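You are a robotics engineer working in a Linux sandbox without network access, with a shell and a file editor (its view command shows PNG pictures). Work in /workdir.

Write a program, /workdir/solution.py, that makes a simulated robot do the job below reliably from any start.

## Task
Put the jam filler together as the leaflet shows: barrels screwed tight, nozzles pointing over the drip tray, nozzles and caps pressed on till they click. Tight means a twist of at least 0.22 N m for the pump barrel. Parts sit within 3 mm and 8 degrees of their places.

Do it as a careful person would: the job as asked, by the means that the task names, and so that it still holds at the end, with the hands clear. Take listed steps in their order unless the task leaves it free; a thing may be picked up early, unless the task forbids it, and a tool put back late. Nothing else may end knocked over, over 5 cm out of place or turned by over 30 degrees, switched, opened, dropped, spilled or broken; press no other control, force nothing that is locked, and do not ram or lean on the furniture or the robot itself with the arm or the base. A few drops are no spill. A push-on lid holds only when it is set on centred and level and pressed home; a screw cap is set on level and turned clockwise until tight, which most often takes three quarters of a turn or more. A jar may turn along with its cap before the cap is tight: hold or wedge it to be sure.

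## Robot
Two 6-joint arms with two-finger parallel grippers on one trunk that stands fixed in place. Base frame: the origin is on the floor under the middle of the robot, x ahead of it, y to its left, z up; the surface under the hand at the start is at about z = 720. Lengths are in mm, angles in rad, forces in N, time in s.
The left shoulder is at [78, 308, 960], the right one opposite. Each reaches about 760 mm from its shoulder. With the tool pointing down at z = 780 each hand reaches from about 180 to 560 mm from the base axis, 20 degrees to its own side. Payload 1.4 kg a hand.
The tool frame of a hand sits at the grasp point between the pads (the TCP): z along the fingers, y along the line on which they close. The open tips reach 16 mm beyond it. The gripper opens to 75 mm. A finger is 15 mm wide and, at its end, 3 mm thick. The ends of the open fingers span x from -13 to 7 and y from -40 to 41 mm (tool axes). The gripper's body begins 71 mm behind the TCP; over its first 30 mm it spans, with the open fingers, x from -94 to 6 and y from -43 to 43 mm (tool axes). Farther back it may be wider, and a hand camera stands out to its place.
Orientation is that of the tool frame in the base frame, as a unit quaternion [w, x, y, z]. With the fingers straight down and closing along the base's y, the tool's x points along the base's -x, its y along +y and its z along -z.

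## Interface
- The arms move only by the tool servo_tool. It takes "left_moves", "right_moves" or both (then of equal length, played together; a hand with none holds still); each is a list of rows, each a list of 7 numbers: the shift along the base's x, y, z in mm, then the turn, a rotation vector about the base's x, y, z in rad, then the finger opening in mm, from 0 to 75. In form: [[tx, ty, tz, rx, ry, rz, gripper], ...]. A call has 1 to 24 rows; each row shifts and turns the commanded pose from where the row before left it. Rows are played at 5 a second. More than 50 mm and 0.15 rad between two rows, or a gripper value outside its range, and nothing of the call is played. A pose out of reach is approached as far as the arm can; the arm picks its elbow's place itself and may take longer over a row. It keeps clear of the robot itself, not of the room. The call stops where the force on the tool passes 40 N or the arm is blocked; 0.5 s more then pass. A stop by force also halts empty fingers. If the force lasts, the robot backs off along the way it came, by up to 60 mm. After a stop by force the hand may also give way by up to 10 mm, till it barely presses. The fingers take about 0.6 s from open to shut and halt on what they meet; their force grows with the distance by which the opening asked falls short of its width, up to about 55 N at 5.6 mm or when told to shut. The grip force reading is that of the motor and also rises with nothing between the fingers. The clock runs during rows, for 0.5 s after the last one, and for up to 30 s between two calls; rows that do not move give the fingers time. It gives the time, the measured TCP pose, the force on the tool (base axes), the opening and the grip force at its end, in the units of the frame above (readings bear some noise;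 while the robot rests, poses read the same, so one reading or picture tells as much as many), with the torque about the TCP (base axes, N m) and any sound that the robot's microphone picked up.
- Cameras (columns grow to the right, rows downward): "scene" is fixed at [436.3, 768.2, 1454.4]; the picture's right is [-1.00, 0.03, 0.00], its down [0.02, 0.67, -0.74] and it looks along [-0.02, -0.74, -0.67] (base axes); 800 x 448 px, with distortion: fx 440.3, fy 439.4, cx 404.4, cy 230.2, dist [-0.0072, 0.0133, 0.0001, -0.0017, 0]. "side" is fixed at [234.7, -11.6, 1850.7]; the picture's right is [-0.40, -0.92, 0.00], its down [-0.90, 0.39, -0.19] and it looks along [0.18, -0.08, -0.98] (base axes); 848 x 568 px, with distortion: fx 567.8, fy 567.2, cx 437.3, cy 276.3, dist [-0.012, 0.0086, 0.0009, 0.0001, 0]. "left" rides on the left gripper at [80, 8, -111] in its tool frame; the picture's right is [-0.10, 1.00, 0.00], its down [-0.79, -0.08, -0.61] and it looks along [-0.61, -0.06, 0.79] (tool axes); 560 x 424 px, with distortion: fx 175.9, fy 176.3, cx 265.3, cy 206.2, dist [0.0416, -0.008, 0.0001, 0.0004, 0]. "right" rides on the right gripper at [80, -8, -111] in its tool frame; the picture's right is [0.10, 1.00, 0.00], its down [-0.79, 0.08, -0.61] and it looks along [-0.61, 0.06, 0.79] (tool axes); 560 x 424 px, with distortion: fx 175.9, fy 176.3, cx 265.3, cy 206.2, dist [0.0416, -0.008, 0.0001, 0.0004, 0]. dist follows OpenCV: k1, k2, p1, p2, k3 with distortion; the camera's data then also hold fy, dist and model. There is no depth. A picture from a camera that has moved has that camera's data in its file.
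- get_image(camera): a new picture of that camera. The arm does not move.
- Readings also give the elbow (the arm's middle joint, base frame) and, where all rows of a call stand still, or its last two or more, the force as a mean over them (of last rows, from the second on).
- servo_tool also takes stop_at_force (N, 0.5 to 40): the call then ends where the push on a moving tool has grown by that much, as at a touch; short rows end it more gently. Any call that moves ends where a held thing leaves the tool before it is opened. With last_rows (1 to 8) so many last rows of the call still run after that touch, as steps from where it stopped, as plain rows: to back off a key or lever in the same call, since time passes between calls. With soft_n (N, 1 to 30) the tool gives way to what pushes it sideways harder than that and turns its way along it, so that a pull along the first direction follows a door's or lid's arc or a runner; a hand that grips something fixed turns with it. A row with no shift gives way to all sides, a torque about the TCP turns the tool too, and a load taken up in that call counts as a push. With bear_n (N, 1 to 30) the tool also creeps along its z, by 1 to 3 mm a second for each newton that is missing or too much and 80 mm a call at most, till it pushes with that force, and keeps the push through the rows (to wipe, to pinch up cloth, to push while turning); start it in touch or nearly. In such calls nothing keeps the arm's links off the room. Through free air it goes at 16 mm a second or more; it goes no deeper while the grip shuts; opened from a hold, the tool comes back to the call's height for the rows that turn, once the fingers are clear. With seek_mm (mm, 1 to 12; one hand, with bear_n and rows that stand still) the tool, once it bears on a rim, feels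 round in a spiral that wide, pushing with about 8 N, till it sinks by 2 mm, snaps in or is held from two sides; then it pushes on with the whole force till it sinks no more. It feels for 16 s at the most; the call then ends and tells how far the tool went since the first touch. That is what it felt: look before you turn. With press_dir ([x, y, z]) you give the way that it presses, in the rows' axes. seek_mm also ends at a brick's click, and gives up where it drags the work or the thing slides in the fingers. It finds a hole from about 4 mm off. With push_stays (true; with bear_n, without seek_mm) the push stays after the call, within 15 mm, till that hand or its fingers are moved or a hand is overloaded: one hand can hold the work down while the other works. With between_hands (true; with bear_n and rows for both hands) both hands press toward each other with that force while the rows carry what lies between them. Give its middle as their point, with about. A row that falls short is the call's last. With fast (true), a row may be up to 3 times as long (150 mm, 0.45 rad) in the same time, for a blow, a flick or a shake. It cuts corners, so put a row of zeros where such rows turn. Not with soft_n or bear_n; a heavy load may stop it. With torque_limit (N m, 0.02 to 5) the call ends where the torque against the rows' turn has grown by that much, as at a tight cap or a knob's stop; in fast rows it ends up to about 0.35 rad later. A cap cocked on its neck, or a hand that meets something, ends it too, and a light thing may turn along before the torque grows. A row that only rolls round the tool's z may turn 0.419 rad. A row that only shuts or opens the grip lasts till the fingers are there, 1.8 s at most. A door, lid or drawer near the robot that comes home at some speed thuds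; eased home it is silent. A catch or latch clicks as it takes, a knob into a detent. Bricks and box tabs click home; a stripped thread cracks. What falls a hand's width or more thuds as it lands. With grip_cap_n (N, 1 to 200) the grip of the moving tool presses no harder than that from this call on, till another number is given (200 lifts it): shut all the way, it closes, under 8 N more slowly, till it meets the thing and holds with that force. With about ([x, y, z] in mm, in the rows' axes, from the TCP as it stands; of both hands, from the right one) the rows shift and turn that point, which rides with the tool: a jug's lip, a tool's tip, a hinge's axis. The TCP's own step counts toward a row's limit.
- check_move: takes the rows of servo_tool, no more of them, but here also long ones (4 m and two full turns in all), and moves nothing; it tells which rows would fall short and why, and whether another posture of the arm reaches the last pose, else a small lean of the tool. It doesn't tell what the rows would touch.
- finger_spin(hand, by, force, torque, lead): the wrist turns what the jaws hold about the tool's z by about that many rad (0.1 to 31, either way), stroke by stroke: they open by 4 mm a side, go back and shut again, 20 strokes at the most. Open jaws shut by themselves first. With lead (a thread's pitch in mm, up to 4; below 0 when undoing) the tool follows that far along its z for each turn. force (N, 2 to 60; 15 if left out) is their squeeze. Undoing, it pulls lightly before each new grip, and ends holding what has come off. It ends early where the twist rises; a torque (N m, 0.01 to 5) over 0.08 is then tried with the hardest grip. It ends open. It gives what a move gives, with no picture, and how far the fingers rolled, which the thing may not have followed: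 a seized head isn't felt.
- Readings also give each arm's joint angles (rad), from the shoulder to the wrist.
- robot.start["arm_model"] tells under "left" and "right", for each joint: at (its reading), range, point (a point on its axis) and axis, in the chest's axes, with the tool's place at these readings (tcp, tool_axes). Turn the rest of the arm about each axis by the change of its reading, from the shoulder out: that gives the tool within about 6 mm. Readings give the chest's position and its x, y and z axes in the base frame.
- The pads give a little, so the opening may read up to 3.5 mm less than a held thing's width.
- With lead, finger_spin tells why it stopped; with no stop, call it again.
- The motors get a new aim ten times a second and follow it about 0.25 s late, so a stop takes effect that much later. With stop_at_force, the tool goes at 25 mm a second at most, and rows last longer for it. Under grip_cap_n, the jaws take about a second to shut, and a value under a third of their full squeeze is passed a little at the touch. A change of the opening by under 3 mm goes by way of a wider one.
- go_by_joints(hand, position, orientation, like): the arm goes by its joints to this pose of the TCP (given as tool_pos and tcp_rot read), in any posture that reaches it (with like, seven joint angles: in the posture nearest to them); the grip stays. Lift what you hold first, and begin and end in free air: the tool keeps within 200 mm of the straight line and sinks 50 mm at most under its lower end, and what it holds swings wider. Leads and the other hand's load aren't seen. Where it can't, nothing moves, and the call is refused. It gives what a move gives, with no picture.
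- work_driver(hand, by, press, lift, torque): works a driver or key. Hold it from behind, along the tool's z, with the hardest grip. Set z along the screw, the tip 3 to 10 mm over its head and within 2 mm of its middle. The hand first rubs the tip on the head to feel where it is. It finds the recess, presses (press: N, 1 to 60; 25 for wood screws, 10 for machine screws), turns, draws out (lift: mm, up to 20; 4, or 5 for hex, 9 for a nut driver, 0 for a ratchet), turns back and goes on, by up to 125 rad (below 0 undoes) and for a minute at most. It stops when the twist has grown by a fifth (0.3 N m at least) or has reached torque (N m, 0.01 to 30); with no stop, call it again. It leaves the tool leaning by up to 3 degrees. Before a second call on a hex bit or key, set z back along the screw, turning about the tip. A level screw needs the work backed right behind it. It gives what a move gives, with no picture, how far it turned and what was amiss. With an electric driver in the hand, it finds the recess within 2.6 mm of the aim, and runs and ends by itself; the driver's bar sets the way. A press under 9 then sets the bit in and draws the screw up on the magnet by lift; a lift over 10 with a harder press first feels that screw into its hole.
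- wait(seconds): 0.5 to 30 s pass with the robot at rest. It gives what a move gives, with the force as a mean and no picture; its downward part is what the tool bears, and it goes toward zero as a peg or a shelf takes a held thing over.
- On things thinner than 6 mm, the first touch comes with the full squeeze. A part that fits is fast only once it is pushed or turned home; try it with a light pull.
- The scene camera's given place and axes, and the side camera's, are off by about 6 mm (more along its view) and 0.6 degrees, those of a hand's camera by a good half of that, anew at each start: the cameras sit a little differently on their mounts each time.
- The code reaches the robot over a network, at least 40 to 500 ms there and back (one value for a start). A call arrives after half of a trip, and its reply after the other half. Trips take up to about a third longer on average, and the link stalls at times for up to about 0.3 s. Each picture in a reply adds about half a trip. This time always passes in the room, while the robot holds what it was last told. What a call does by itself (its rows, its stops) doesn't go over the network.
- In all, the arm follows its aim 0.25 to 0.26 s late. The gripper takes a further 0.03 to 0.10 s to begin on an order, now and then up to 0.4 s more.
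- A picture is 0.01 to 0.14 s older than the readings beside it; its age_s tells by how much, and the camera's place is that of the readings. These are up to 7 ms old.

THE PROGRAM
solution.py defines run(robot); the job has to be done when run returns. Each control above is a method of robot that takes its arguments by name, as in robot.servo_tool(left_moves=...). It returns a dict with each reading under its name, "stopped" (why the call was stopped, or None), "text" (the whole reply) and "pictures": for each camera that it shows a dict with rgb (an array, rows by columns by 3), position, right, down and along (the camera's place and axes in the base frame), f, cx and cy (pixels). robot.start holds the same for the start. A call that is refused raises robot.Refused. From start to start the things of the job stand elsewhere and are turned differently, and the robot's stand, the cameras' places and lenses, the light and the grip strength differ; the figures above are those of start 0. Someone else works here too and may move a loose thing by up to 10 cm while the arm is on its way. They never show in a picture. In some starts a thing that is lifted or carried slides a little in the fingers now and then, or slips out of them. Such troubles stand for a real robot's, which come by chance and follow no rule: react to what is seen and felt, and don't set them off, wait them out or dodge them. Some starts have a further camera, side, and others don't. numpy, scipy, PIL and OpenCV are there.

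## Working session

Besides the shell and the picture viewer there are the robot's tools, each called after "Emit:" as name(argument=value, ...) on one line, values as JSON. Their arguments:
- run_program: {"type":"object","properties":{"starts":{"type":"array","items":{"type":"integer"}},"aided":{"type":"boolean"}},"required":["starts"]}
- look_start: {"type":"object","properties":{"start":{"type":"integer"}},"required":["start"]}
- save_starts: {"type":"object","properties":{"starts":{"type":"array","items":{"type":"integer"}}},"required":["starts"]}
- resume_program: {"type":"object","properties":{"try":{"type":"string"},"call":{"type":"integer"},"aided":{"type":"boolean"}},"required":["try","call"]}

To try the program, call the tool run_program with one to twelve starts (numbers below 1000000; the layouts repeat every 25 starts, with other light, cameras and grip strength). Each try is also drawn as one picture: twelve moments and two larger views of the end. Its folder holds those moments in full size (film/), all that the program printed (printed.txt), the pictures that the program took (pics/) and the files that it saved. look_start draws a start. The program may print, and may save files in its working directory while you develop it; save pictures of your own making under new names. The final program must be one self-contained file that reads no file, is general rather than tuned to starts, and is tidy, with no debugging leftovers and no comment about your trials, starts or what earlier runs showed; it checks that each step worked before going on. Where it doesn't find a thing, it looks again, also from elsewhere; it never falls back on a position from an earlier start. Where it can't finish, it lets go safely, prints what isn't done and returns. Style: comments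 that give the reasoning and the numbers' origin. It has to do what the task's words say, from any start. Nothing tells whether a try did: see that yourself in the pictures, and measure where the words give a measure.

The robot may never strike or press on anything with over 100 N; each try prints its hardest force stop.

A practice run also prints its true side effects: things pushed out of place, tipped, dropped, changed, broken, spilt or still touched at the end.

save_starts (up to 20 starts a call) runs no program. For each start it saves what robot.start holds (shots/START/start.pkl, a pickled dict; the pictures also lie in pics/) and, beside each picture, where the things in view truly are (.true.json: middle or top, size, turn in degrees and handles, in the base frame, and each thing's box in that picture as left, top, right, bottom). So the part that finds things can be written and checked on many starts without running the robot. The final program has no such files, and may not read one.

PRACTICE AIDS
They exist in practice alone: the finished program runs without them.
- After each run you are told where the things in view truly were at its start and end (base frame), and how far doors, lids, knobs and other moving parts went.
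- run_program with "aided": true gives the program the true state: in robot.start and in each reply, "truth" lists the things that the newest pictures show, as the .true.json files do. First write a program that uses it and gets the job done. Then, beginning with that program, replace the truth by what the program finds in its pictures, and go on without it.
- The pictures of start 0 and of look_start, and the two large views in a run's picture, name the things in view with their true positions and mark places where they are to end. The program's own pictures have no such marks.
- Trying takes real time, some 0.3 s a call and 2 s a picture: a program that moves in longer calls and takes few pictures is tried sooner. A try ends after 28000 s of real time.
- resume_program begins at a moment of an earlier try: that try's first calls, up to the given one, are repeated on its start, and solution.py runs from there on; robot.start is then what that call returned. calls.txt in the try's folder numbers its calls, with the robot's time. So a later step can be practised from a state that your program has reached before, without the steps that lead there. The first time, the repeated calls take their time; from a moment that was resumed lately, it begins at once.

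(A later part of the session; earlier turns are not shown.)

```bash
cd /workdir; cat src/m3_world.py
```

```text
from m2_shapes import *  #DEV


# --------------------------------------------------------------------------
# Pictures
# --------------------------------------------------------------------------

def lookup(image, uv):
    uv = uv.astype(np.float32)
    flat = np.resize(uv.reshape(-1, 2), (-(-uv[..., 0].size // 2000), 2000, 2))   # remap limits the sides
    out = cv2.remap(image, flat, None, cv2.INTER_LINEAR)
    return out.reshape((-1,) + image.shape[2:])[:uv[..., 0].size].reshape(uv.shape[:-1] + image.shape[2:])


def camera_pose(picture):
    u, _, v = np.linalg.svd(np.array([picture[k] for k in ("right", "down", "along")], float).T)
    pose = shift(picture["position"])
    pose[:3, :3] = u @ v
    return pose


class View:
    """A picture, its lens, and the best guess of where it was taken from."""

    def __init__(self, picture, hand=None):
        self.pose, self.hand = camera_pose(picture), hand
        self.focal = np.array([picture["f"], picture.get("fy", picture["f"])])
        self.centre = np.array([picture["cx"], picture["cy"]])
        self.dist = picture.get("dist", (0.0,) * 5)
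        self.slot = None            # set once the view has a pose of its own in the filter
        self.robot = []             # the robot's own parts, as they stood
        self.maps = {}
        rgb = np.asarray(picture["rgb"], np.float32)
        self.size = np.array(rgb.shape[1::-1])
        # Brightness and colour cast differ, so the table's colour is scaled to (1, 1, 1).
        table = np.stack(np.meshgrid(np.arange(340, 700, 12), np.arange(-450, 550, 12), [TABLE]), -1)
        uv, seen = self.project(table.reshape(-1, 3))
        colours = lookup(rgb, uv[seen]) if seen.sum() > 100 else rgb[::8, ::8].reshape(-1, 3)
        bright = colours.sum(1)
        low, high = np.percentile(bright, (35, 70))
        grey = np.median(colours[(bright >= low) & (bright <= high)], 0)
        self.image = cv2.GaussianBlur(rgb / np.maximum(grey, 5), (0, 0), 0.6)
        self.rgb = picture["rgb"]  #DEV

    def project(self, points, margin=3):
        """Pixels of points in the base frame, and which of them fall into the picture."""
        c = (points - self.pose[:3, 3]) @ self.pose[:3, :3]
        depth = np.maximum(c[..., 2], 1e-3)
        x, y = c[..., 0] / depth, c[..., 1] / depth
        r2 = np.minimum(x * x + y * y, 5.0)         # the lens model folds back beyond the corners
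        k1, k2, p1, p2, k3 = self.dist
        k = 1 + r2 * (k1 + r2 * (k2 + r2 * k3))
        u = self.focal[0] * (x * k + 2 * p1 * x * y + p2 * (r2 + 2 * x * x)) + self.centre[0]
        v = self.focal[1] * (y * k + p1 * (r2 + 2 * y * y) + 2 * p2 * x * y) + self.centre[1]
        seen = ((depth > 12) & (r2 < 5) & (u > margin) & (v > margin)
                & (u < self.size[0] - 1 - margin) & (v < self.size[1] - 1 - margin))
        return np.stack([np.where(seen, u, -9), np.where(seen, v, -9)], -1), seen

    def gradient(self, points):
        """How the pixels (2 rows) of points in view change as the points move."""
        uv = self.project(points, -9)[0]
        return np.stack([(self.project(points + 0.02 * axis, -9)[0] - uv) / 0.02 for axis in np.eye(3)], -1)

    def colour(self, paint, blur=0.0):
        """How much each pixel looks like this paint, from 0 to 1."""
        if ("colour", paint, blur) not in self.maps:
            top = self.image.max(2)
            if paint == DARK:
                amount = (0.6 - top) * 5
            else:
                lead = self.image[..., paint] - np.delete(self.image, paint, 2).max(2)
                amount = (lead / (top + 0.15) - 0.12) * (3, 5, 6)[paint]
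            amount = np.clip(amount, 0, 1)
            self.maps["colour", paint, blur] = cv2.GaussianBlur(amount, (0, 0), blur) if blur else amount
        return self.maps["colour", paint, blur]

    def slopes(self, paint):
        """The picture's blurred gradient, in the direction of this paint."""
        if ("slopes", paint) not in self.maps:
            shade = cv2.GaussianBlur(self.image @ PAINTS[LIGHT if paint == STEEL else paint], (0, 0), 0.8)
            self.maps["slopes", paint] = np.dstack([cv2.Sobel(shade, -1, *d, scale=1 / 8) for d in ((1, 0), (0, 1))])
        return self.maps["slopes", paint]

    def nearest_edges(self, uv, normal, paint, spread):
        """Along each normal, the offset (px) and steepness of the likeliest edge of that paint."""
        reach = np.ceil(2.2 * spread.max()) + 1.5
        s = np.arange(-reach, reach + 0.1, 0.5)
        line = uv[:, None] + s[:, None] * normal[:, None]
        sideways = (normal[:, ::-1] * (0.7, -0.7))[:, None]
        profile = (lookup(self.image, line + sideways) + lookup(self.image, line - sideways)) / 2
        fall = profile[:, :-2] - profile[:, 2:]
        steep = np.where((paint == STEEL)[:, None], np.abs(fall.mean(2)), (fall @ PAINTS[paint][..., None])[..., 0])
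        a, b, c = steep[:, :-2], steep[:, 1:-1], steep[:, 2:]
        merit = ((b >= a) & (b > c)) * np.sqrt(np.clip(b, 0, 0.4)) * np.exp(-0.5 * (s[2:-2] / spread[:, None]) ** 2)
        best = np.arange(len(uv)), merit.argmax(1)
        a, b, c = a[best], b[best], c[best]
        return s[2:-2][best[1]] + 0.25 * (a - c) / np.minimum(a - 2 * b + c, -1e-6), b * (merit[best] > 0.01)


class Edges:
    """Edge points of the model: whose they are, where, along and outward, their paint, weight and length."""

    def __init__(self, *columns):
        self.columns = columns
        self.owner, self.point, self.along, self.out, self.paint, self.weight, self.length = columns[:7]

    def only(self, keep):
        return Edges(*(c[keep] for c in self.columns))

    def seen_by(self, view):
        """Add the pixel, the outward normal there, and how a shift of the point moves it along that."""
        self.uv, gradient = view.project(self.point)[0], view.gradient(self.point)
        along, out = ((gradient @ v[..., None])[..., 0] for v in (self.along, self.out))
        self.normal = along[:, ::-1] * (1, -1) / (norm(along)[:, None] + 1e-9)
        self.normal *= np.where((self.normal * out).sum(1) < 0, -1, 1)[:, None]
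        self.gradient = (self.normal[:, None] @ gradient)[:, 0]
        self.weight = self.weight * np.minimum(norm(along) * self.length / 4, 1)
        return self


# --------------------------------------------------------------------------
# The world model: one Kalman filter over the arms' errors and all poses
# --------------------------------------------------------------------------

class Thing:
    """A rigid thing. Its pose is given in its holder: another thing, a hand, or (None) the room."""

    def __init__(self, kind, pose, holder=None):
        self.kind, self.shape, self.pose, self.holder = kind, SHAPES.get(kind), pose, holder
        self.slot = None


def screws(pose, axes=np.eye(3)):
    """How six small steps of a pose (shifts along the axes, turns about them through its origin)
    move space: each column is (v, w) with dX = v + w x X."""
    return np.block([[axes, np.cross(pose[:3, 3], axes.T).T], [np.zeros((3, 3)), axes]])


# An arm's errors: joint zeros, play, where the arm stands, the camera's mount, and sag per lever.
ZERO, PLAY, STAND, MOUNT, SAG = slice(0, 6), slice(6, 12), slice(12, 15), slice(15, 21), slice(21, 24)
PLAY_SPREAD = np.array([2.0, 2.0, 3.0, 3.5, 3.5, 4.0]) * 1e-3
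ARM_SPREAD = np.r_[[0.02] * 3, [0.06] * 3, PLAY_SPREAD, [10.0] * 3, [3.5] * 3, [0.005] * 3, [0.008] * 3]
EDGE_NOISE = 0.5                    # px, for 4 px of a clear edge


class World:
    def __init__(self):
        self.things = []
        self.errors = {h: np.zeros(len(ARM_SPREAD)) for h in HANDS}
        self.arm_slot = {h: np.arange(len(ARM_SPREAD)) + i * len(ARM_SPREAD) for i, h in enumerate(HANDS)}
        self.cov = np.diag(np.tile(ARM_SPREAD, 2) ** 2)
        self.posed = []             # the things and views that have a slot in cov
        self.joints, self.width, self.mount, self.fixed, self.frame_cache = {}, {}, {}, {}, {}

    # ---- the arms

    @staticmethod
    def levers(hand, q):
        """Gravity's lever (in 100 mm) on the elbow and the next two joints, through the gripper."""
        frames = chain(hand, q)
        points, axes = joint_lines(hand, frames)
        middle = apply(frames[-1], [(-44.0, 0, -110)])
        return np.cross(axes, middle - points)[..., 2:5, 2] / -100

    def joint_error(self, hand, q):
        e = self.errors[hand]
        error = e[ZERO] + e[PLAY] + 0 * q
        error[..., 2:5] += e[SAG] * self.levers(hand, q)
        return error

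    def read(self, hand, pose):
        """Take in the tool pose that the motors give. The joints' play changes as they move."""
        q = inverse(hand, pose)[0]
        keep = np.exp(-np.abs(q - self.joints.get(hand, q)) / 0.25 - 0.02)
        slot = self.arm_slot[hand][PLAY]
        self.errors[hand][PLAY] *= keep
        self.cov[slot] *= keep[:, None]
        self.cov[:, slot] *= keep
        self.cov[slot, slot] += (1 - keep ** 2) * PLAY_SPREAD ** 2
        self.joints[hand] = q

    def frames(self, hand):
        q, errors = self.joints[hand], self.errors[hand]
        key = q.tobytes() + errors.tobytes()
        if self.frame_cache.get(hand, (None,))[0] != key:
            self.frame_cache[hand] = key, [shift(errors[STAND]) @ f for f in chain(hand, q + self.joint_error(hand, q))]
        return self.frame_cache[hand][1]

    def tool(self, hand):
        """Where the tool truly is."""
        return self.frames(hand)[-1]

    def pose_at(self, hand, q):
        """Where the tool truly is at these joint readings."""
        return shift(self.errors[hand][STAND]) @ forward(hand, q + self.joint_error(hand, q))

    def joints_for(self, hand, pose):
        """The joint readings at which the tool truly has this pose, and their room to the limits."""
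        q, room = inverse(hand, shift(-self.errors[hand][STAND]) @ pose)
        q = q - self.joint_error(hand, q)
        return q, np.minimum(room, np.minimum(np.minimum(q - JOINT_LOW, JOINT_HIGH - q).min(-1), q[..., 2] - 0.44))

    def robot_parts(self, hand):
        """The arm as things: the gripper held in the hand, the links standing in the room."""
        frames = self.frames(hand)
        return ([Thing(("finger", s), shift(0, s * self.width[hand] / 2, 0), hand) for s in (-1, 1)]
                + [Thing("palm", np.eye(4), hand), Thing("upper arm", frames[1]),
                   Thing("forearm", frames[2]), Thing("wrist", frames[3])])

    # ---- poses and their uncertainty

    def pose(self, thing):
        if thing is None:
            return np.eye(4)
        if isinstance(thing, str):
            return self.tool(thing)
        return self.pose(thing.holder) @ thing.pose

    def leverage(self, thing):
        """How each number in the filter moves this thing, hand or view (6 rows as in screws)."""
        out = np.zeros((6, len(self.cov)))
        if isinstance(thing, str):
            points, axes = joint_lines(thing, self.frames(thing))
            joints, slot = np.vstack([np.cross(points, axes).T, axes.T]), self.arm_slot[thing]
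            out[:, slot[ZERO]] = out[:, slot[PLAY]] = joints
            out[:3, slot[STAND]] = np.eye(3)
            out[:, slot[SAG]] = joints[:, 2:5] * self.levers(thing, self.joints[thing])
        elif isinstance(thing, View):
            if thing.slot is None:
                out = self.leverage(thing.hand)
                out[:, self.arm_slot[thing.hand][MOUNT]] = screws(thing.pose, self.tool(thing.hand)[:3, :3])
            else:
                out[:, thing.slot] = screws(thing.pose)
        elif thing is not None:
            out = self.leverage(thing.holder)
            if thing.slot is not None:
                out[:, thing.slot] = screws(self.pose(thing), self.pose(thing.holder)[:3, :3])
        return out

    def give_slot(self, item, spread=np.zeros(6), tied=None):
        """Enter a pose into the filter: tied (6 rows) to what is there, with that much more doubt."""
        tied = np.zeros((6, len(self.cov))) if tied is None else tied
        cross = tied @ self.cov
        if item.slot is None:
            item.slot = np.arange(6) + len(self.cov)
            self.cov, cross, tied = np.pad(self.cov, (0, 6)), np.pad(cross, ((0, 0), (0, 6))), np.pad(tied, ((0, 0), (0, 6)))
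            self.posed.append(item)
        self.cov[item.slot], self.cov[:, item.slot] = cross, cross.T
        self.cov[np.ix_(item.slot, item.slot)] = cross @ tied.T + np.diag(np.square(spread))

    def drop_slot(self, item):
        self.cov = np.delete(np.delete(self.cov, item.slot, 0), item.slot, 1)
        self.posed.remove(item)
        for other in self.posed:
            other.slot = other.slot - 6 * (other.slot > item.slot)
        item.slot = None

    def put(self, thing, holder, pose, spread):
        """Say where a thing is in a holder, and how well that is known."""
        thing.holder, thing.pose = holder, pose
        self.give_slot(thing, spread)
        if thing not in self.things:
            self.things.append(thing)
        return thing

    def doubt(self, thing, spread, pivot=None):
        """The thing may have shifted, and turned about its origin or a pivot, by that much in its holder."""
        spread = np.diag(np.asarray(spread, float))
        if pivot is not None:
            spread[:3, 3:] = np.cross(spread[3:, 3:], thing.pose[:3, 3] - pivot).T
        self.cov[np.ix_(thing.slot, thing.slot)] += spread @ spread.T

    def hand_over(self, thing, holder):
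        """The thing stays where it is, and goes with another holder from now on."""
        pose = self.pose(thing)
        tied = np.linalg.solve(screws(pose, self.pose(holder)[:3, :3]), self.leverage(thing) - self.leverage(holder))
        thing.holder, thing.pose = holder, inv(self.pose(holder)) @ pose
        self.give_slot(thing, tied=tied)

    def keep_view(self, view, camera=None):
        """Give a view a pose of its own, so that it can serve after the arms have moved on."""
        view.robot = [Thing(p.kind, self.pose(p)) for p in view.robot]
        self.give_slot(view, tied=np.linalg.solve(screws(view.pose), self.leverage(camera or view)))

    def correct(self, step, view):
        for hand in HANDS:
            self.errors[hand] += step[self.arm_slot[hand]]
        for item in self.posed:
            item.pose = stepped(item.pose, step[item.slot])
        if view.slot is None:
            view.pose = self.tool(view.hand) @ stepped(self.mount[view.hand], self.errors[view.hand][MOUNT])

    # ---- pictures

    def new_view(self, camera, picture):
        view = View(picture, camera if camera in HANDS else None)
        if view.hand:
            self.read(camera, view.pose @ inv(self.mount[camera]))
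            self.correct(np.zeros(len(self.cov)), view)
        view.robot = [part for hand in HANDS for part in self.robot_parts(hand)]
        if not view.hand:
            if camera not in self.fixed:
                self.fixed[camera] = Thing("camera", view.pose)
                self.give_slot(self.fixed[camera], [6.0] * 3 + [0.011] * 3)     # the task's 6 mm and 0.6 degrees
            view.pose = self.fixed[camera].pose
            self.keep_view(view, self.fixed[camera])
        return view

    def hidden(self, view, points, screens, but=None):
        """Which points the screens hide from the camera; but names, for each point, a thing that is not to count."""
        eye = view.pose[:3, 3]
        rays = (points - eye) / norm(points - eye)[:, None]
        hit = np.zeros(len(points), bool)
        for thing in screens:
            pose = self.pose(thing)
            middle, size = apply(pose, thing.shape.ball[0]), thing.shape.ball[1]
            far = norm(middle - eye)
            near = ~hit & ((size >= far) | (rays @ (middle - eye) > np.sqrt(max(far ** 2 - size ** 2, 0))))
            if but is not None:
                near &= but != thing
            if near.any():
                back = inv(pose)
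                hit[near] = thing.shape.hides(apply(back, eye), apply(back, points[near]))
        return hit

    def edges(self, view, things, alone=False):
        """The edge points of these things that the view should show, with the rest of the room there or not."""
        columns = []
        for i, thing in enumerate(things):
            pose = self.pose(thing)
            points, along, out, paint, weight = thing.shape.outline(apply(inv(pose), view.pose[:3, 3]))
            columns.append((np.full(len(points), i), apply(pose, points), along @ pose[:3, :3].T,
                            out @ pose[:3, :3].T, paint, weight, thing.shape.edges[:, 15],
                            np.arange(len(points)),  #DEV
                            ))
        e = Edges(*(np.concatenate(c) for c in zip(*columns)))
        e = e.only((e.weight > 0) & view.project(e.point, 6)[1])
        # The gripper's solids are drawn generously and would hide its own edges.
        but = np.array([t if t in view.robot else None for t in things])[e.owner]
        screens = things if alone else dict.fromkeys(things + self.things + view.robot)
        return e.only(~self.hidden(view, e.point, screens, but)).seen_by(view)

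    def fit(self, view, things=None, spreads=(4, 2.2, 1.3, 0.9)):
        """Update the filter so that the model's edges lie on the picture's, searching ever more narrowly.

        Returns for each thing how much edge should show (in lengths of 4 px) and the share found.
        """
        if things is None:
            things = self.things + [p for p in view.robot if view.hand and p.holder == view.hand]
        total = np.zeros(len(self.cov))
        for spread in spreads:
            e = self.edges(view, things)
            if len(e.point) < 5:
                return {thing: (0.0, 0.0) for thing in things}
            camera, push = self.leverage(view), np.hstack([e.gradient, np.cross(e.point, e.gradient)])
            slopes = np.zeros((len(push), len(self.cov)))
            for i in np.unique(e.owner):
                slopes[e.owner == i] = push[e.owner == i] @ (self.leverage(things[i]) - camera)
            used = np.flatnonzero(np.abs(slopes).max(0) > 1e-7)
            slopes, prior = slopes[:, used], self.cov[np.ix_(used, used)]
            window = np.minimum(spread, np.sqrt(((slopes @ prior) * slopes).sum(1) * 3 + 0.8))
            offset, steep = view.nearest_edges(e.uv, e.normal, e.paint, window)
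            clear = steep ** 2 / (steep ** 2 + 0.05 ** 2)
            target, miss = offset + slopes @ total[used], offset
            for _ in range(4):
                weight = e.weight * clear / (1 + (miss / (0.7 * window)) ** 2) ** 2 / EDGE_NOISE ** 2
                info = slopes.T @ (slopes * weight[:, None])
                blend = np.eye(len(used)) + info @ prior
                pull = np.linalg.solve(blend, slopes.T @ (weight * target))
                miss = target - slopes @ (prior @ pull)
            step = self.cov[:, used] @ pull - total
            self.correct(step, view)
            total += step
        self.cov -= self.cov[:, used] @ np.linalg.solve(blend, info) @ self.cov[used]
        self.cov = (self.cov + self.cov.T) / 2
        self.last = e, miss, steep, things  #DEV
        found = (np.abs(miss) < 0.8) & (steep > 0.035)
        due, got = (np.bincount(e.owner, e.weight * k, len(things)) for k in (1, found))
        return {thing: (due[i], got[i] / max(due[i], 1e-6)) for i, thing in enumerate(things)}

    def aim(self, view):
        """A hand's camera may look several degrees off at first, too far for the edges to be matched:
        try turns of it, keep the one that puts the most spots on their colours, and feed it to the filter."""
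        spots = {paint: np.vstack([np.zeros((0, 3))] + [apply(self.pose(t), t.shape.spots) for t in self.things
                                                       if t.shape.paint == paint and t.holder not in HANDS and t.kind != "rack"])
                 for paint in (RED, GREEN, BLUE)}
        eye, best = view.pose[:3, 3], np.zeros(3)
        for degrees, count, blur in ((1.5, 6, 2.5), (0.5, 3, 1.0)):
            steps = np.radians(degrees) * np.arange(-count, count + 1)
            turns = best + np.stack(np.meshgrid(steps, steps, steps), -1).reshape(-1, 3)
            back = Rotation.from_rotvec(turns).as_matrix()
            score = -0.5 * (norm(turns) / 0.1) ** 2
            for paint, points in spots.items():
                if len(points):
                    score += lookup(view.colour(paint, blur), view.project(eye + (points - eye) @ back)[0]).sum(1)
            best = turns[score.argmax()]
        # The turn found stands for shifts as well, so it is the spots' pixels that are measured.
        points = np.vstack(list(spots.values()))
        goal, seen = view.project(eye + (points - eye) @ Rotation.from_rotvec(best).as_matrix())
        total = np.zeros(len(self.cov))
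        for _ in range(3):
            uv, still = view.project(points)
            pts, miss = points[seen & still], (goal - uv)[seen & still].ravel()
            gradient = view.gradient(pts).reshape(-1, 3)
            slopes = -np.hstack([gradient, np.cross(pts.repeat(2, 0), gradient)]) @ self.leverage(view)
            gain = self.cov @ slopes.T @ np.linalg.inv(slopes @ self.cov @ slopes.T + 36 * np.eye(len(miss)))
            step = gain @ (miss + slopes @ total) - total
            self.correct(step, view)
            total += step

    def take_in(self, view):
        """Fit a picture. If the room as a whole doesn't match, aim the camera anew; failing that, learn nothing.

        Returns what fit does, or None.
        """
        cov, errors = self.cov.copy(), {h: e.copy() for h, e in self.errors.items()}
        poses = [(item, item.pose) for item in self.posed + [view]]
        for wide in (False, True, None):
            self.cov, self.errors = cov.copy(), {h: e.copy() for h, e in errors.items()}
            for item, pose in poses:
                item.pose = pose
            if wide is None:
                return None
            if wide and view.slot is None:
                slot = self.arm_slot[view.hand][PLAY]
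                self.cov[slot, slot] += 0.02 ** 2
                self.aim(view)
            seen = self.fit(view, spreads=(8, 5, 3, 2, 1.3, 0.9)) if wide else self.fit(view)
            room = np.array([seen[t] for t in self.things if t.holder not in HANDS])
            if room[:, 0] @ room[:, 1] > 0.52 * room[:, 0].sum():
                return seen
```

```bash
cd /workdir; cat src/m4_find.py src/m5_plan.py
```

```text
from m3_world import *  #DEV


# --------------------------------------------------------------------------
# Finding things
# --------------------------------------------------------------------------

COUNT = {"base": 1, "rack": 1, "lid": 1, "follower": 1, "bar": 1, "tray": 1,
         "ring": 2, "piston": 2, "valve": 2, "cap": 2, "barrel": 2}
REACHABLE = (230.0, 830.0, -560.0, 700.0)       # the part of the table that is searched: x from, to, y from, to
GRID = 3.0                                      # mm; about a pixel or two in a view of the whole table


def grid(xs, ys, z=0.0):
    return np.stack(np.meshgrid(xs, ys, [z], indexing="ij"), -1)[:, :, 0]


def on_table(x, y, yaw=0.0):
    return shift(x, y, TABLE) @ turn(2, yaw)


def edge_scores(world, views, thing, offsets, alone=False):
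    """The share of the thing's outline that the views show, with the thing shifted by each offset."""
    got, due = np.zeros(len(offsets)), np.full(len(offsets), 6.0)
    for view in views:
        e = world.edges(view, [thing], alone)
        stride = 1 + len(e.point) // 70
        for paint in np.unique(e.paint):
            pick = np.flatnonzero(e.paint == paint)[::stride]
            uv, seen = view.project(e.point[pick].astype(np.float32) + offsets[:, None].astype(np.float32))
            slope, normal = lookup(view.slopes(paint), uv), e.normal[pick].astype(np.float32)
            across = -(slope[..., 0] * normal[:, 0] + slope[..., 1] * normal[:, 1])
            along = np.abs(slope[..., 0] * normal[:, 1] - slope[..., 1] * normal[:, 0])
            clear = np.clip((np.abs(across) if paint == STEEL else across) - along, 0, None)
            got += (clear / (clear + 0.03)) @ e.weight[pick] * stride
            due += (0.3 + 0.7 * seen) @ e.weight[pick] * stride
    return got / due


def colour_votes(world, views, paint, points):
    """For each point, how much the views that can see it agree that it has this paint."""
    got, due = np.zeros(len(points)), np.full(len(points), 0.1)
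    for view in views:
        uv, seen = view.project(points)
        seen[seen] = ~world.hidden(view, points[seen], world.things + view.robot)
        got += lookup(view.colour(paint), uv) * seen
        due += seen
    return got / due


def by_colour(world, views, kind, area, count):
    """Places in the area where the kind's spots have their colour, and its surroundings have not."""
    shape = SHAPES[kind]
    pad = norm(shape.spots[:, :2]).max() + 20
    places = grid(np.arange(area[0] - pad, area[1] + pad, GRID), np.arange(area[2] - pad, area[3] + pad, GRID),
                  TABLE + shape.spots[0, 2])
    votes = colour_votes(world, views, shape.paint, places.reshape(-1, 3)).reshape(places.shape[:2]).astype(np.float32)
    half = int(pad / GRID)
    cells = grid(*[np.arange(-half, half + 1) * GRID] * 2)
    yaws = [0.0] if kind in ROUND else np.arange(-np.pi, np.pi, np.pi / 24)[::1 if kind == "rack" else 1]
    yaws = yaws if kind in ("rack", "nozzle") or kind in ROUND else yaws[:24]
    scores = []
    for yaw in yaws:
        gap = norm(cells[:, :, None, :2] - apply(turn(2, yaw), shape.spots)[:, :2]).min(2)
        inside, around = gap < GRID, (gap > 15) & (gap < 19)
        scores.append(cv2.filter2D(votes, -1, inside / inside.sum() - 0.7 * around / around.sum()))
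    best, which = np.max(scores, 0), np.argmax(scores, 0)
    peaks = np.argwhere((best == cv2.dilate(best, np.ones((9, 9)))) & (best > 0.15))
    peaks = sorted(map(tuple, peaks), key=lambda p: -best[p])
    return [(on_table(*places[p][:2], yaws[which[p]]), best[p]) for p in peaks
            if area[0] <= places[p][0] <= area[1] and area[2] <= places[p][1] <= area[3]][:count]


def by_edges(world, views, kind, area, count, yaws=(0.0,)):
    """Places in the area where the kind's outline shows. The outline is drawn anew for each 100 mm tile."""
    found = []
    tile = grid(*[np.arange(-16, 17) * GRID] * 2)
    for x in np.arange(area[0] + 48, area[1] + 48, 33 * GRID):
        for y in np.arange(area[2] + 48, area[3] + 48, 33 * GRID):
            near = sorted(views, key=lambda v: norm(v.pose[:3, 3] - (x, y, TABLE)) / v.focal[0]
                          + 9 * ~v.project(np.array([x, y, TABLE]))[1])[:4]
            for yaw in yaws:
                score = edge_scores(world, near, Thing(kind, on_table(x, y, yaw)), tile.reshape(-1, 3), True)
                score = score.reshape(tile.shape[:2])
                for p in map(tuple, np.argwhere(score == cv2.dilate(score, np.ones((11, 11))))):
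                    found.append((on_table(x + tile[p][0], y + tile[p][1], yaw), score[p]))
    found.sort(key=lambda f: -f[1])
    return [f for f in found[:20 * count] if not overlaps(world, Thing(kind, f[0]))][:count]


def overlaps(world, thing):
    """Whether the thing would stand in something that is already known."""
    pose = world.pose(thing)
    inner = apply(pose, (thing.shape.corners - thing.shape.ball[0]) * 0.7 + thing.shape.ball[0])
    for other in world.things:
        back = inv(world.pose(other))
        if other is not thing and other.kind != "room" and other.holder not in HANDS and (
                other.shape.distance(apply(back, inner)).min() < -1
                or norm((back @ pose)[:3, 3]) < 15 and other.kind == thing.kind):
            return True
    return False


def refine(world, views, kind, pose, reach=9.0):
    """The pose near this one whose outline the views show best, and its score."""
    steps = np.linspace(-reach, reach, 13)
    offsets = grid(steps, steps).reshape(-1, 3)
    best = (-1.0, pose)
    for yaw in [0.0] if kind in ROUND else (0.0, -0.04, 0.04, -0.08, 0.08):
        turned = stepped(pose, np.array([0, 0, 0, 0, 0, yaw]))
        score = edge_scores(world, views, Thing(kind, turned), offsets)
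        best = max(best, (score.max(), shift(offsets[score.argmax()]) @ turned), key=lambda b: b[0])
    return best


def candidates(world, views, kind, area, count):
    """Likely poses of upright things of this kind in the area, as (score, pose), the best first."""
    if len(SHAPES[kind].spots):
        rough = by_colour(world, views, kind, area, count + 3)
    elif kind in ROUND:
        rough = by_edges(world, views, kind, area, count + 5)
    else:
        rough = by_edges(world, views, kind, area, count + 2, np.radians([-9, -6, -3, 0, 3, 6, 9]))
    return sorted(((*refine(world, views, kind, pose), s) for pose, s in rough), key=lambda c: -c[0])
from m4_find import *  #DEV
from collections import namedtuple
from functools import lru_cache


# --------------------------------------------------------------------------
# Planning: what is in the way, how to hold a part, which way to go
# --------------------------------------------------------------------------

AMPLE = 25.0                        # mm; more clearance than this is not worked out
TRUNK = Thing("trunk", np.eye(4))
FINGERTIPS = np.array([0.0, 0.0, 10.0])         # the middle of the pads' ends, in the tool's frame


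def other_hand(hand):
    return HANDS[hand == "left"]


@lru_cache
def finger_balls(opening):
    """Balls (x, y, z, radius) over both fingers. The radii are margins, which grow away from the tips."""
    zs, backs, thicks = np.array(FINGER[::-1], float).T
    balls = []
    for z in np.linspace(16, -58, 11):
        back, thick = np.interp(z, zs, backs), np.interp(z, zs, thicks)
        for i, x in enumerate(np.linspace(7, back, int((7 - back) / 12) + 2)):
            for y in (0, thick) if i == 0 or x == back else (thick,):
                balls += [(x, sign * (opening / 2 + y), z, 1.5 + (16 - z) / 20) for sign in (-1, 1)]
    return np.array(balls)


def body_balls(hand):
    """Balls over the gripper's body, its motor, the camera's stalk and, last, the camera."""
    return np.array([(x, y, -86, 21) for x in np.linspace(-79, -9, 5) for y in np.linspace(-30, 30, 4)]
                    + [(-44, 0, z, 40) for z in (-115, -145, -175)]
                    + [(x, 0, -120, 17) for x in (0, 18, 36, 54, 72)] + [(92, 8 * SIDE[hand], -116, 25)], float)


def gaps(world, points, radii, things):
    """For each row of balls, its least distance from the things."""
    least = np.full(len(points), AMPLE)
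    for thing in things:
        pose = world.pose(thing)
        middle, size = thing.shape.ball
        row, ball = np.nonzero(norm(points - apply(pose, middle)) < size + radii + AMPLE)
        if len(row):
            np.minimum.at(least, row, thing.shape.distance(apply(inv(pose), points[row, ball])) - radii[ball])
    return least


def clearance(world, hand, poses, q, opening, part=None, carried=False):
    """How far the arm keeps from everything in these tool poses. The fingers may touch the table, and the part."""
    things = [t for t in world.things if t is not part and t.holder != hand]
    things += [TRUNK] + world.robot_parts(other_hand(hand))
    frames = chain(hand, q)
    fingers, body = finger_balls(round(opening)), body_balls(hand)
    links = np.concatenate([apply(frames[2], [(x, 0, 55.0) for x in (0, 80, 160)]),
                            apply(frames[3], [(0, 0, 0), (0, 0, -WRIST), (60, 0, -WRIST)])], 1)
    bulk = np.concatenate([apply(poses, body[:, :3]), links], 1), np.r_[body[:, 3], [60.0] * 3, [50.0] * 3]
    found = [gaps(world, *bulk, things), (bulk[0][..., 2] - bulk[1]).min(1) - TABLE,
             gaps(world, apply(poses, fingers[:, :3]), fingers[:, 3], things)]
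    camera = apply(poses, body[-1:, :3])
    for link, frame in (("upper arm", frames[1]), ("forearm", frames[2])):
        found.append(SHAPES[link].distance(apply(inv(frame), camera)[:, 0]) - body[-1, 3])
    if carried:
        corners = apply(poses, apply(part.pose, part.shape.corners))
        found.append(gaps(world, corners, np.full(corners.shape[1], 4.0), things))
    return np.min(found, 0)


# A way to hold a part: the tool's pose in the part's frame, the width between the pads,
# and the openings to come with and to leave with.
Grip = namedtuple("Grip", "pose width opening release tilt")

# Where each kind is held: x, y, heading, the height of the fingertips above its foot, and the width there.
# The hopper is wider than the jaws and the tray lies close by the block, so these are pinched by a wall.
HOLDS = {
    "tray": [(53.7, 0, h, 9, 2.5) for h in (-np.pi / 2, np.pi / 2)] + [(0, y, 0, 9, 2.5) for y in (-23.7, 23.7)],
    "nozzle": [(0, 0, h, 17, 20.4) for h in np.radians(np.arange(-45, 46, 7.5))],
    "valve": [(0, 0, 0, 11.5, 13.2)],
    "ring": [(0, 0, 0, 0, 45.6)],
    "barrel": [(0, 0, 0, 42, 41.5)],
    "piston": [(0, 0, 0, 58, 14)],
    "bar": [(0, 0, 0, 10, 20.4), (0, 0, np.pi / 2, 10, 59.2)],
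    "cap": [(0, 0, 0, 6, 22.6)],
    "hopper": [(0, y, 0, 101, 4) for y in (-43, 43)],
    "follower": [(0, 0, 0, 44, 16.8)],
    "lid": [(0, 0, 0, 15, 18.6)],
}
TILTS = np.radians(np.arange(-10, 66, 5))


def grips(kind):
    """The arms reach the filler only with the tool leaning forward, so each hold comes in many tilts.
    The lowest corner of the fingertips stays at the hold's height, with the pads' middle on the part's."""
    out = []
    for x, y, heading, height, width in HOLDS[kind]:
        for tilt in TILTS:
            pose = (shift(x, y, height) @ turn(2, heading) @ shift(-7 * (1 - tilt / 0.8), 0, 0)
                    @ tool(0, tilt) @ shift(-7, 0, -16))
            out.append(Grip(pose, width, min(width + 19, 75), width + 9, tilt))
    return out


def twins(kind):
    """The turns about its axis that leave a part as it was."""
    return turn(2, np.linspace(0, 2 * np.pi, 48 if kind in ROUND else 1 if kind == "nozzle" else 2, endpoint=False))


class Site:
    """A pose of a part with the way straight up from it, and what it costs a hand to hold the part there:
    for each grip and each of the part's twins, more near the joints' limits, and inf beyond them."""

    def __init__(self, world, hand, part, pose, rise, ways):
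        self.world, self.hand, self.part = world, hand, part
        self.poses = (shift(0, 0, np.linspace(0, rise, 3))[:, None, None] @ pose @ twins(part.kind)
                      @ np.array([g.pose for g in ways])[:, None])
        self.q, room = world.joints_for(hand, self.poses)
        room, q = room.min(0), self.q[0]
        self.costs = np.where(room > 0.02, 3 * np.clip(1 - room / 0.3, 0, 1) ** 2
                              + 0.15 * q[..., 5] ** 2 + 0.5 * (q[..., 4] - np.pi / 2) ** 2, np.inf)

    def best(self, i, opening):
        """The cost of grip i with what is in the way counted in, and the twin that gives it."""
        costs, able = self.costs[i].copy(), np.isfinite(self.costs[i])
        if not able.any():
            return np.inf, None
        gap = clearance(self.world, self.hand, self.poses[:, i, able].reshape(-1, 4, 4),
                        self.q[:, i, able].reshape(-1, 6), opening, self.part).reshape(3, -1).min(0)
        costs[able] += np.where(gap > 0, 4 * np.clip(1 - gap / 9, 0, 1) ** 2, np.inf)
        return costs.min(), twins(self.part.kind)[costs.argmin()]


# A plan: which hand holds the part how, and as which of its twins it is taken up and set down.
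Plan = namedtuple("Plan", "cost hand grip take give")


def best_plan(world, part, source, goal, rise, hands=HANDS):
    """The cheapest way for one hand to take the part from source to goal, which it enters from rise above.
    Setting down counts more than taking up, and an upright tool sees and presses better than a leaning one."""
    ways, tries, best = grips(part.kind), [], Plan(np.inf, None, None, None, None)
    for hand in hands:
        take, give = Site(world, hand, part, source, 50, ways), Site(world, hand, part, goal, rise, ways)
        tries += [(take.costs[i].min() + 1.5 * give.costs[i].min() + 2.5 * grip.tilt ** 2, i, take, give)
                  for i, grip in enumerate(ways)]
    for least, i, take, give in sorted(tries, key=lambda t: t[0]):
        if least >= best.cost:
            break
        (a, first), (b, second) = take.best(i, ways[i].opening), give.best(i, ways[i].release)
        cost = a + 1.5 * b + 2.5 * ways[i].tilt ** 2
        if cost < best.cost:
            best = Plan(cost, take.hand, ways[i], first, second)
    return best


def within_reach(world, hand, pose, spare=0.15):
    """The joints for this pose, drawn back toward the shoulder as far as is needed."""
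    back = (shoulder(hand) - pose[:3, 3]) * (1, 1, 0)
    q, room = world.joints_for(hand, shift(np.arange(0, 240, 4)[:, None] * back / norm(back)) @ pose)
    return q[np.argmax(np.minimum(room, spare) - 1e-4 * np.arange(len(room)))]


def route(world, hand, goal, opening, part=None):
    """Joint angles at the corners of a way to the goal: up, across and down. It crosses above the tallest
    loose part, since one may have been moved, and higher where that clears the filler better."""
    ends = world.tool(hand), goal
    first, last = world.joints[hand], world.joints_for(hand, goal)[0]
    below = np.vstack([finger_balls(round(opening))[:, :3], body_balls(hand)[-1:, :3] + (18, 0, 18)]
                      + ([apply(part.pose, part.shape.corners)] if part else []))
    hang = max(p[2, 3] - apply(p, below)[:, 2].min() for p in ends)
    near = norm(ends[0][:2, 3] - goal[:2, 3]) < 40
    best = (-np.inf, None)
    for floor in ([0] if near else []) + [110, 140, 170, 200, 230, 260]:
        tops = [within_reach(world, hand, shift(0, 0, TABLE + floor + hang - p[2, 3]) @ p)
                if p[2, 3] < TABLE + floor + hang else q for p, q in zip(ends, (first, last))]
        corners = np.array([first, *tops, last])
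        q = np.vstack([np.linspace(a, b, int(np.abs(b - a).max() / 0.035) + 2) for a, b in zip(corners, corners[1:])])
        poses = world.pose_at(hand, q)
        gap = clearance(world, hand, poses, q, opening, part, part is not None)
        # The ends are as they are; away from them the arm is to keep more and more distance.
        away = np.minimum(*(norm(poses[:, :3, 3] - p[:3, 3]) / 4 + g for p, g in zip(ends, gap[[0, -1]])))
        merit = (gap - np.minimum(away, 20)).min()
        if merit > best[0] + 1:
            best = merit, corners
        if merit > -3:
            break
    return best[1]
```

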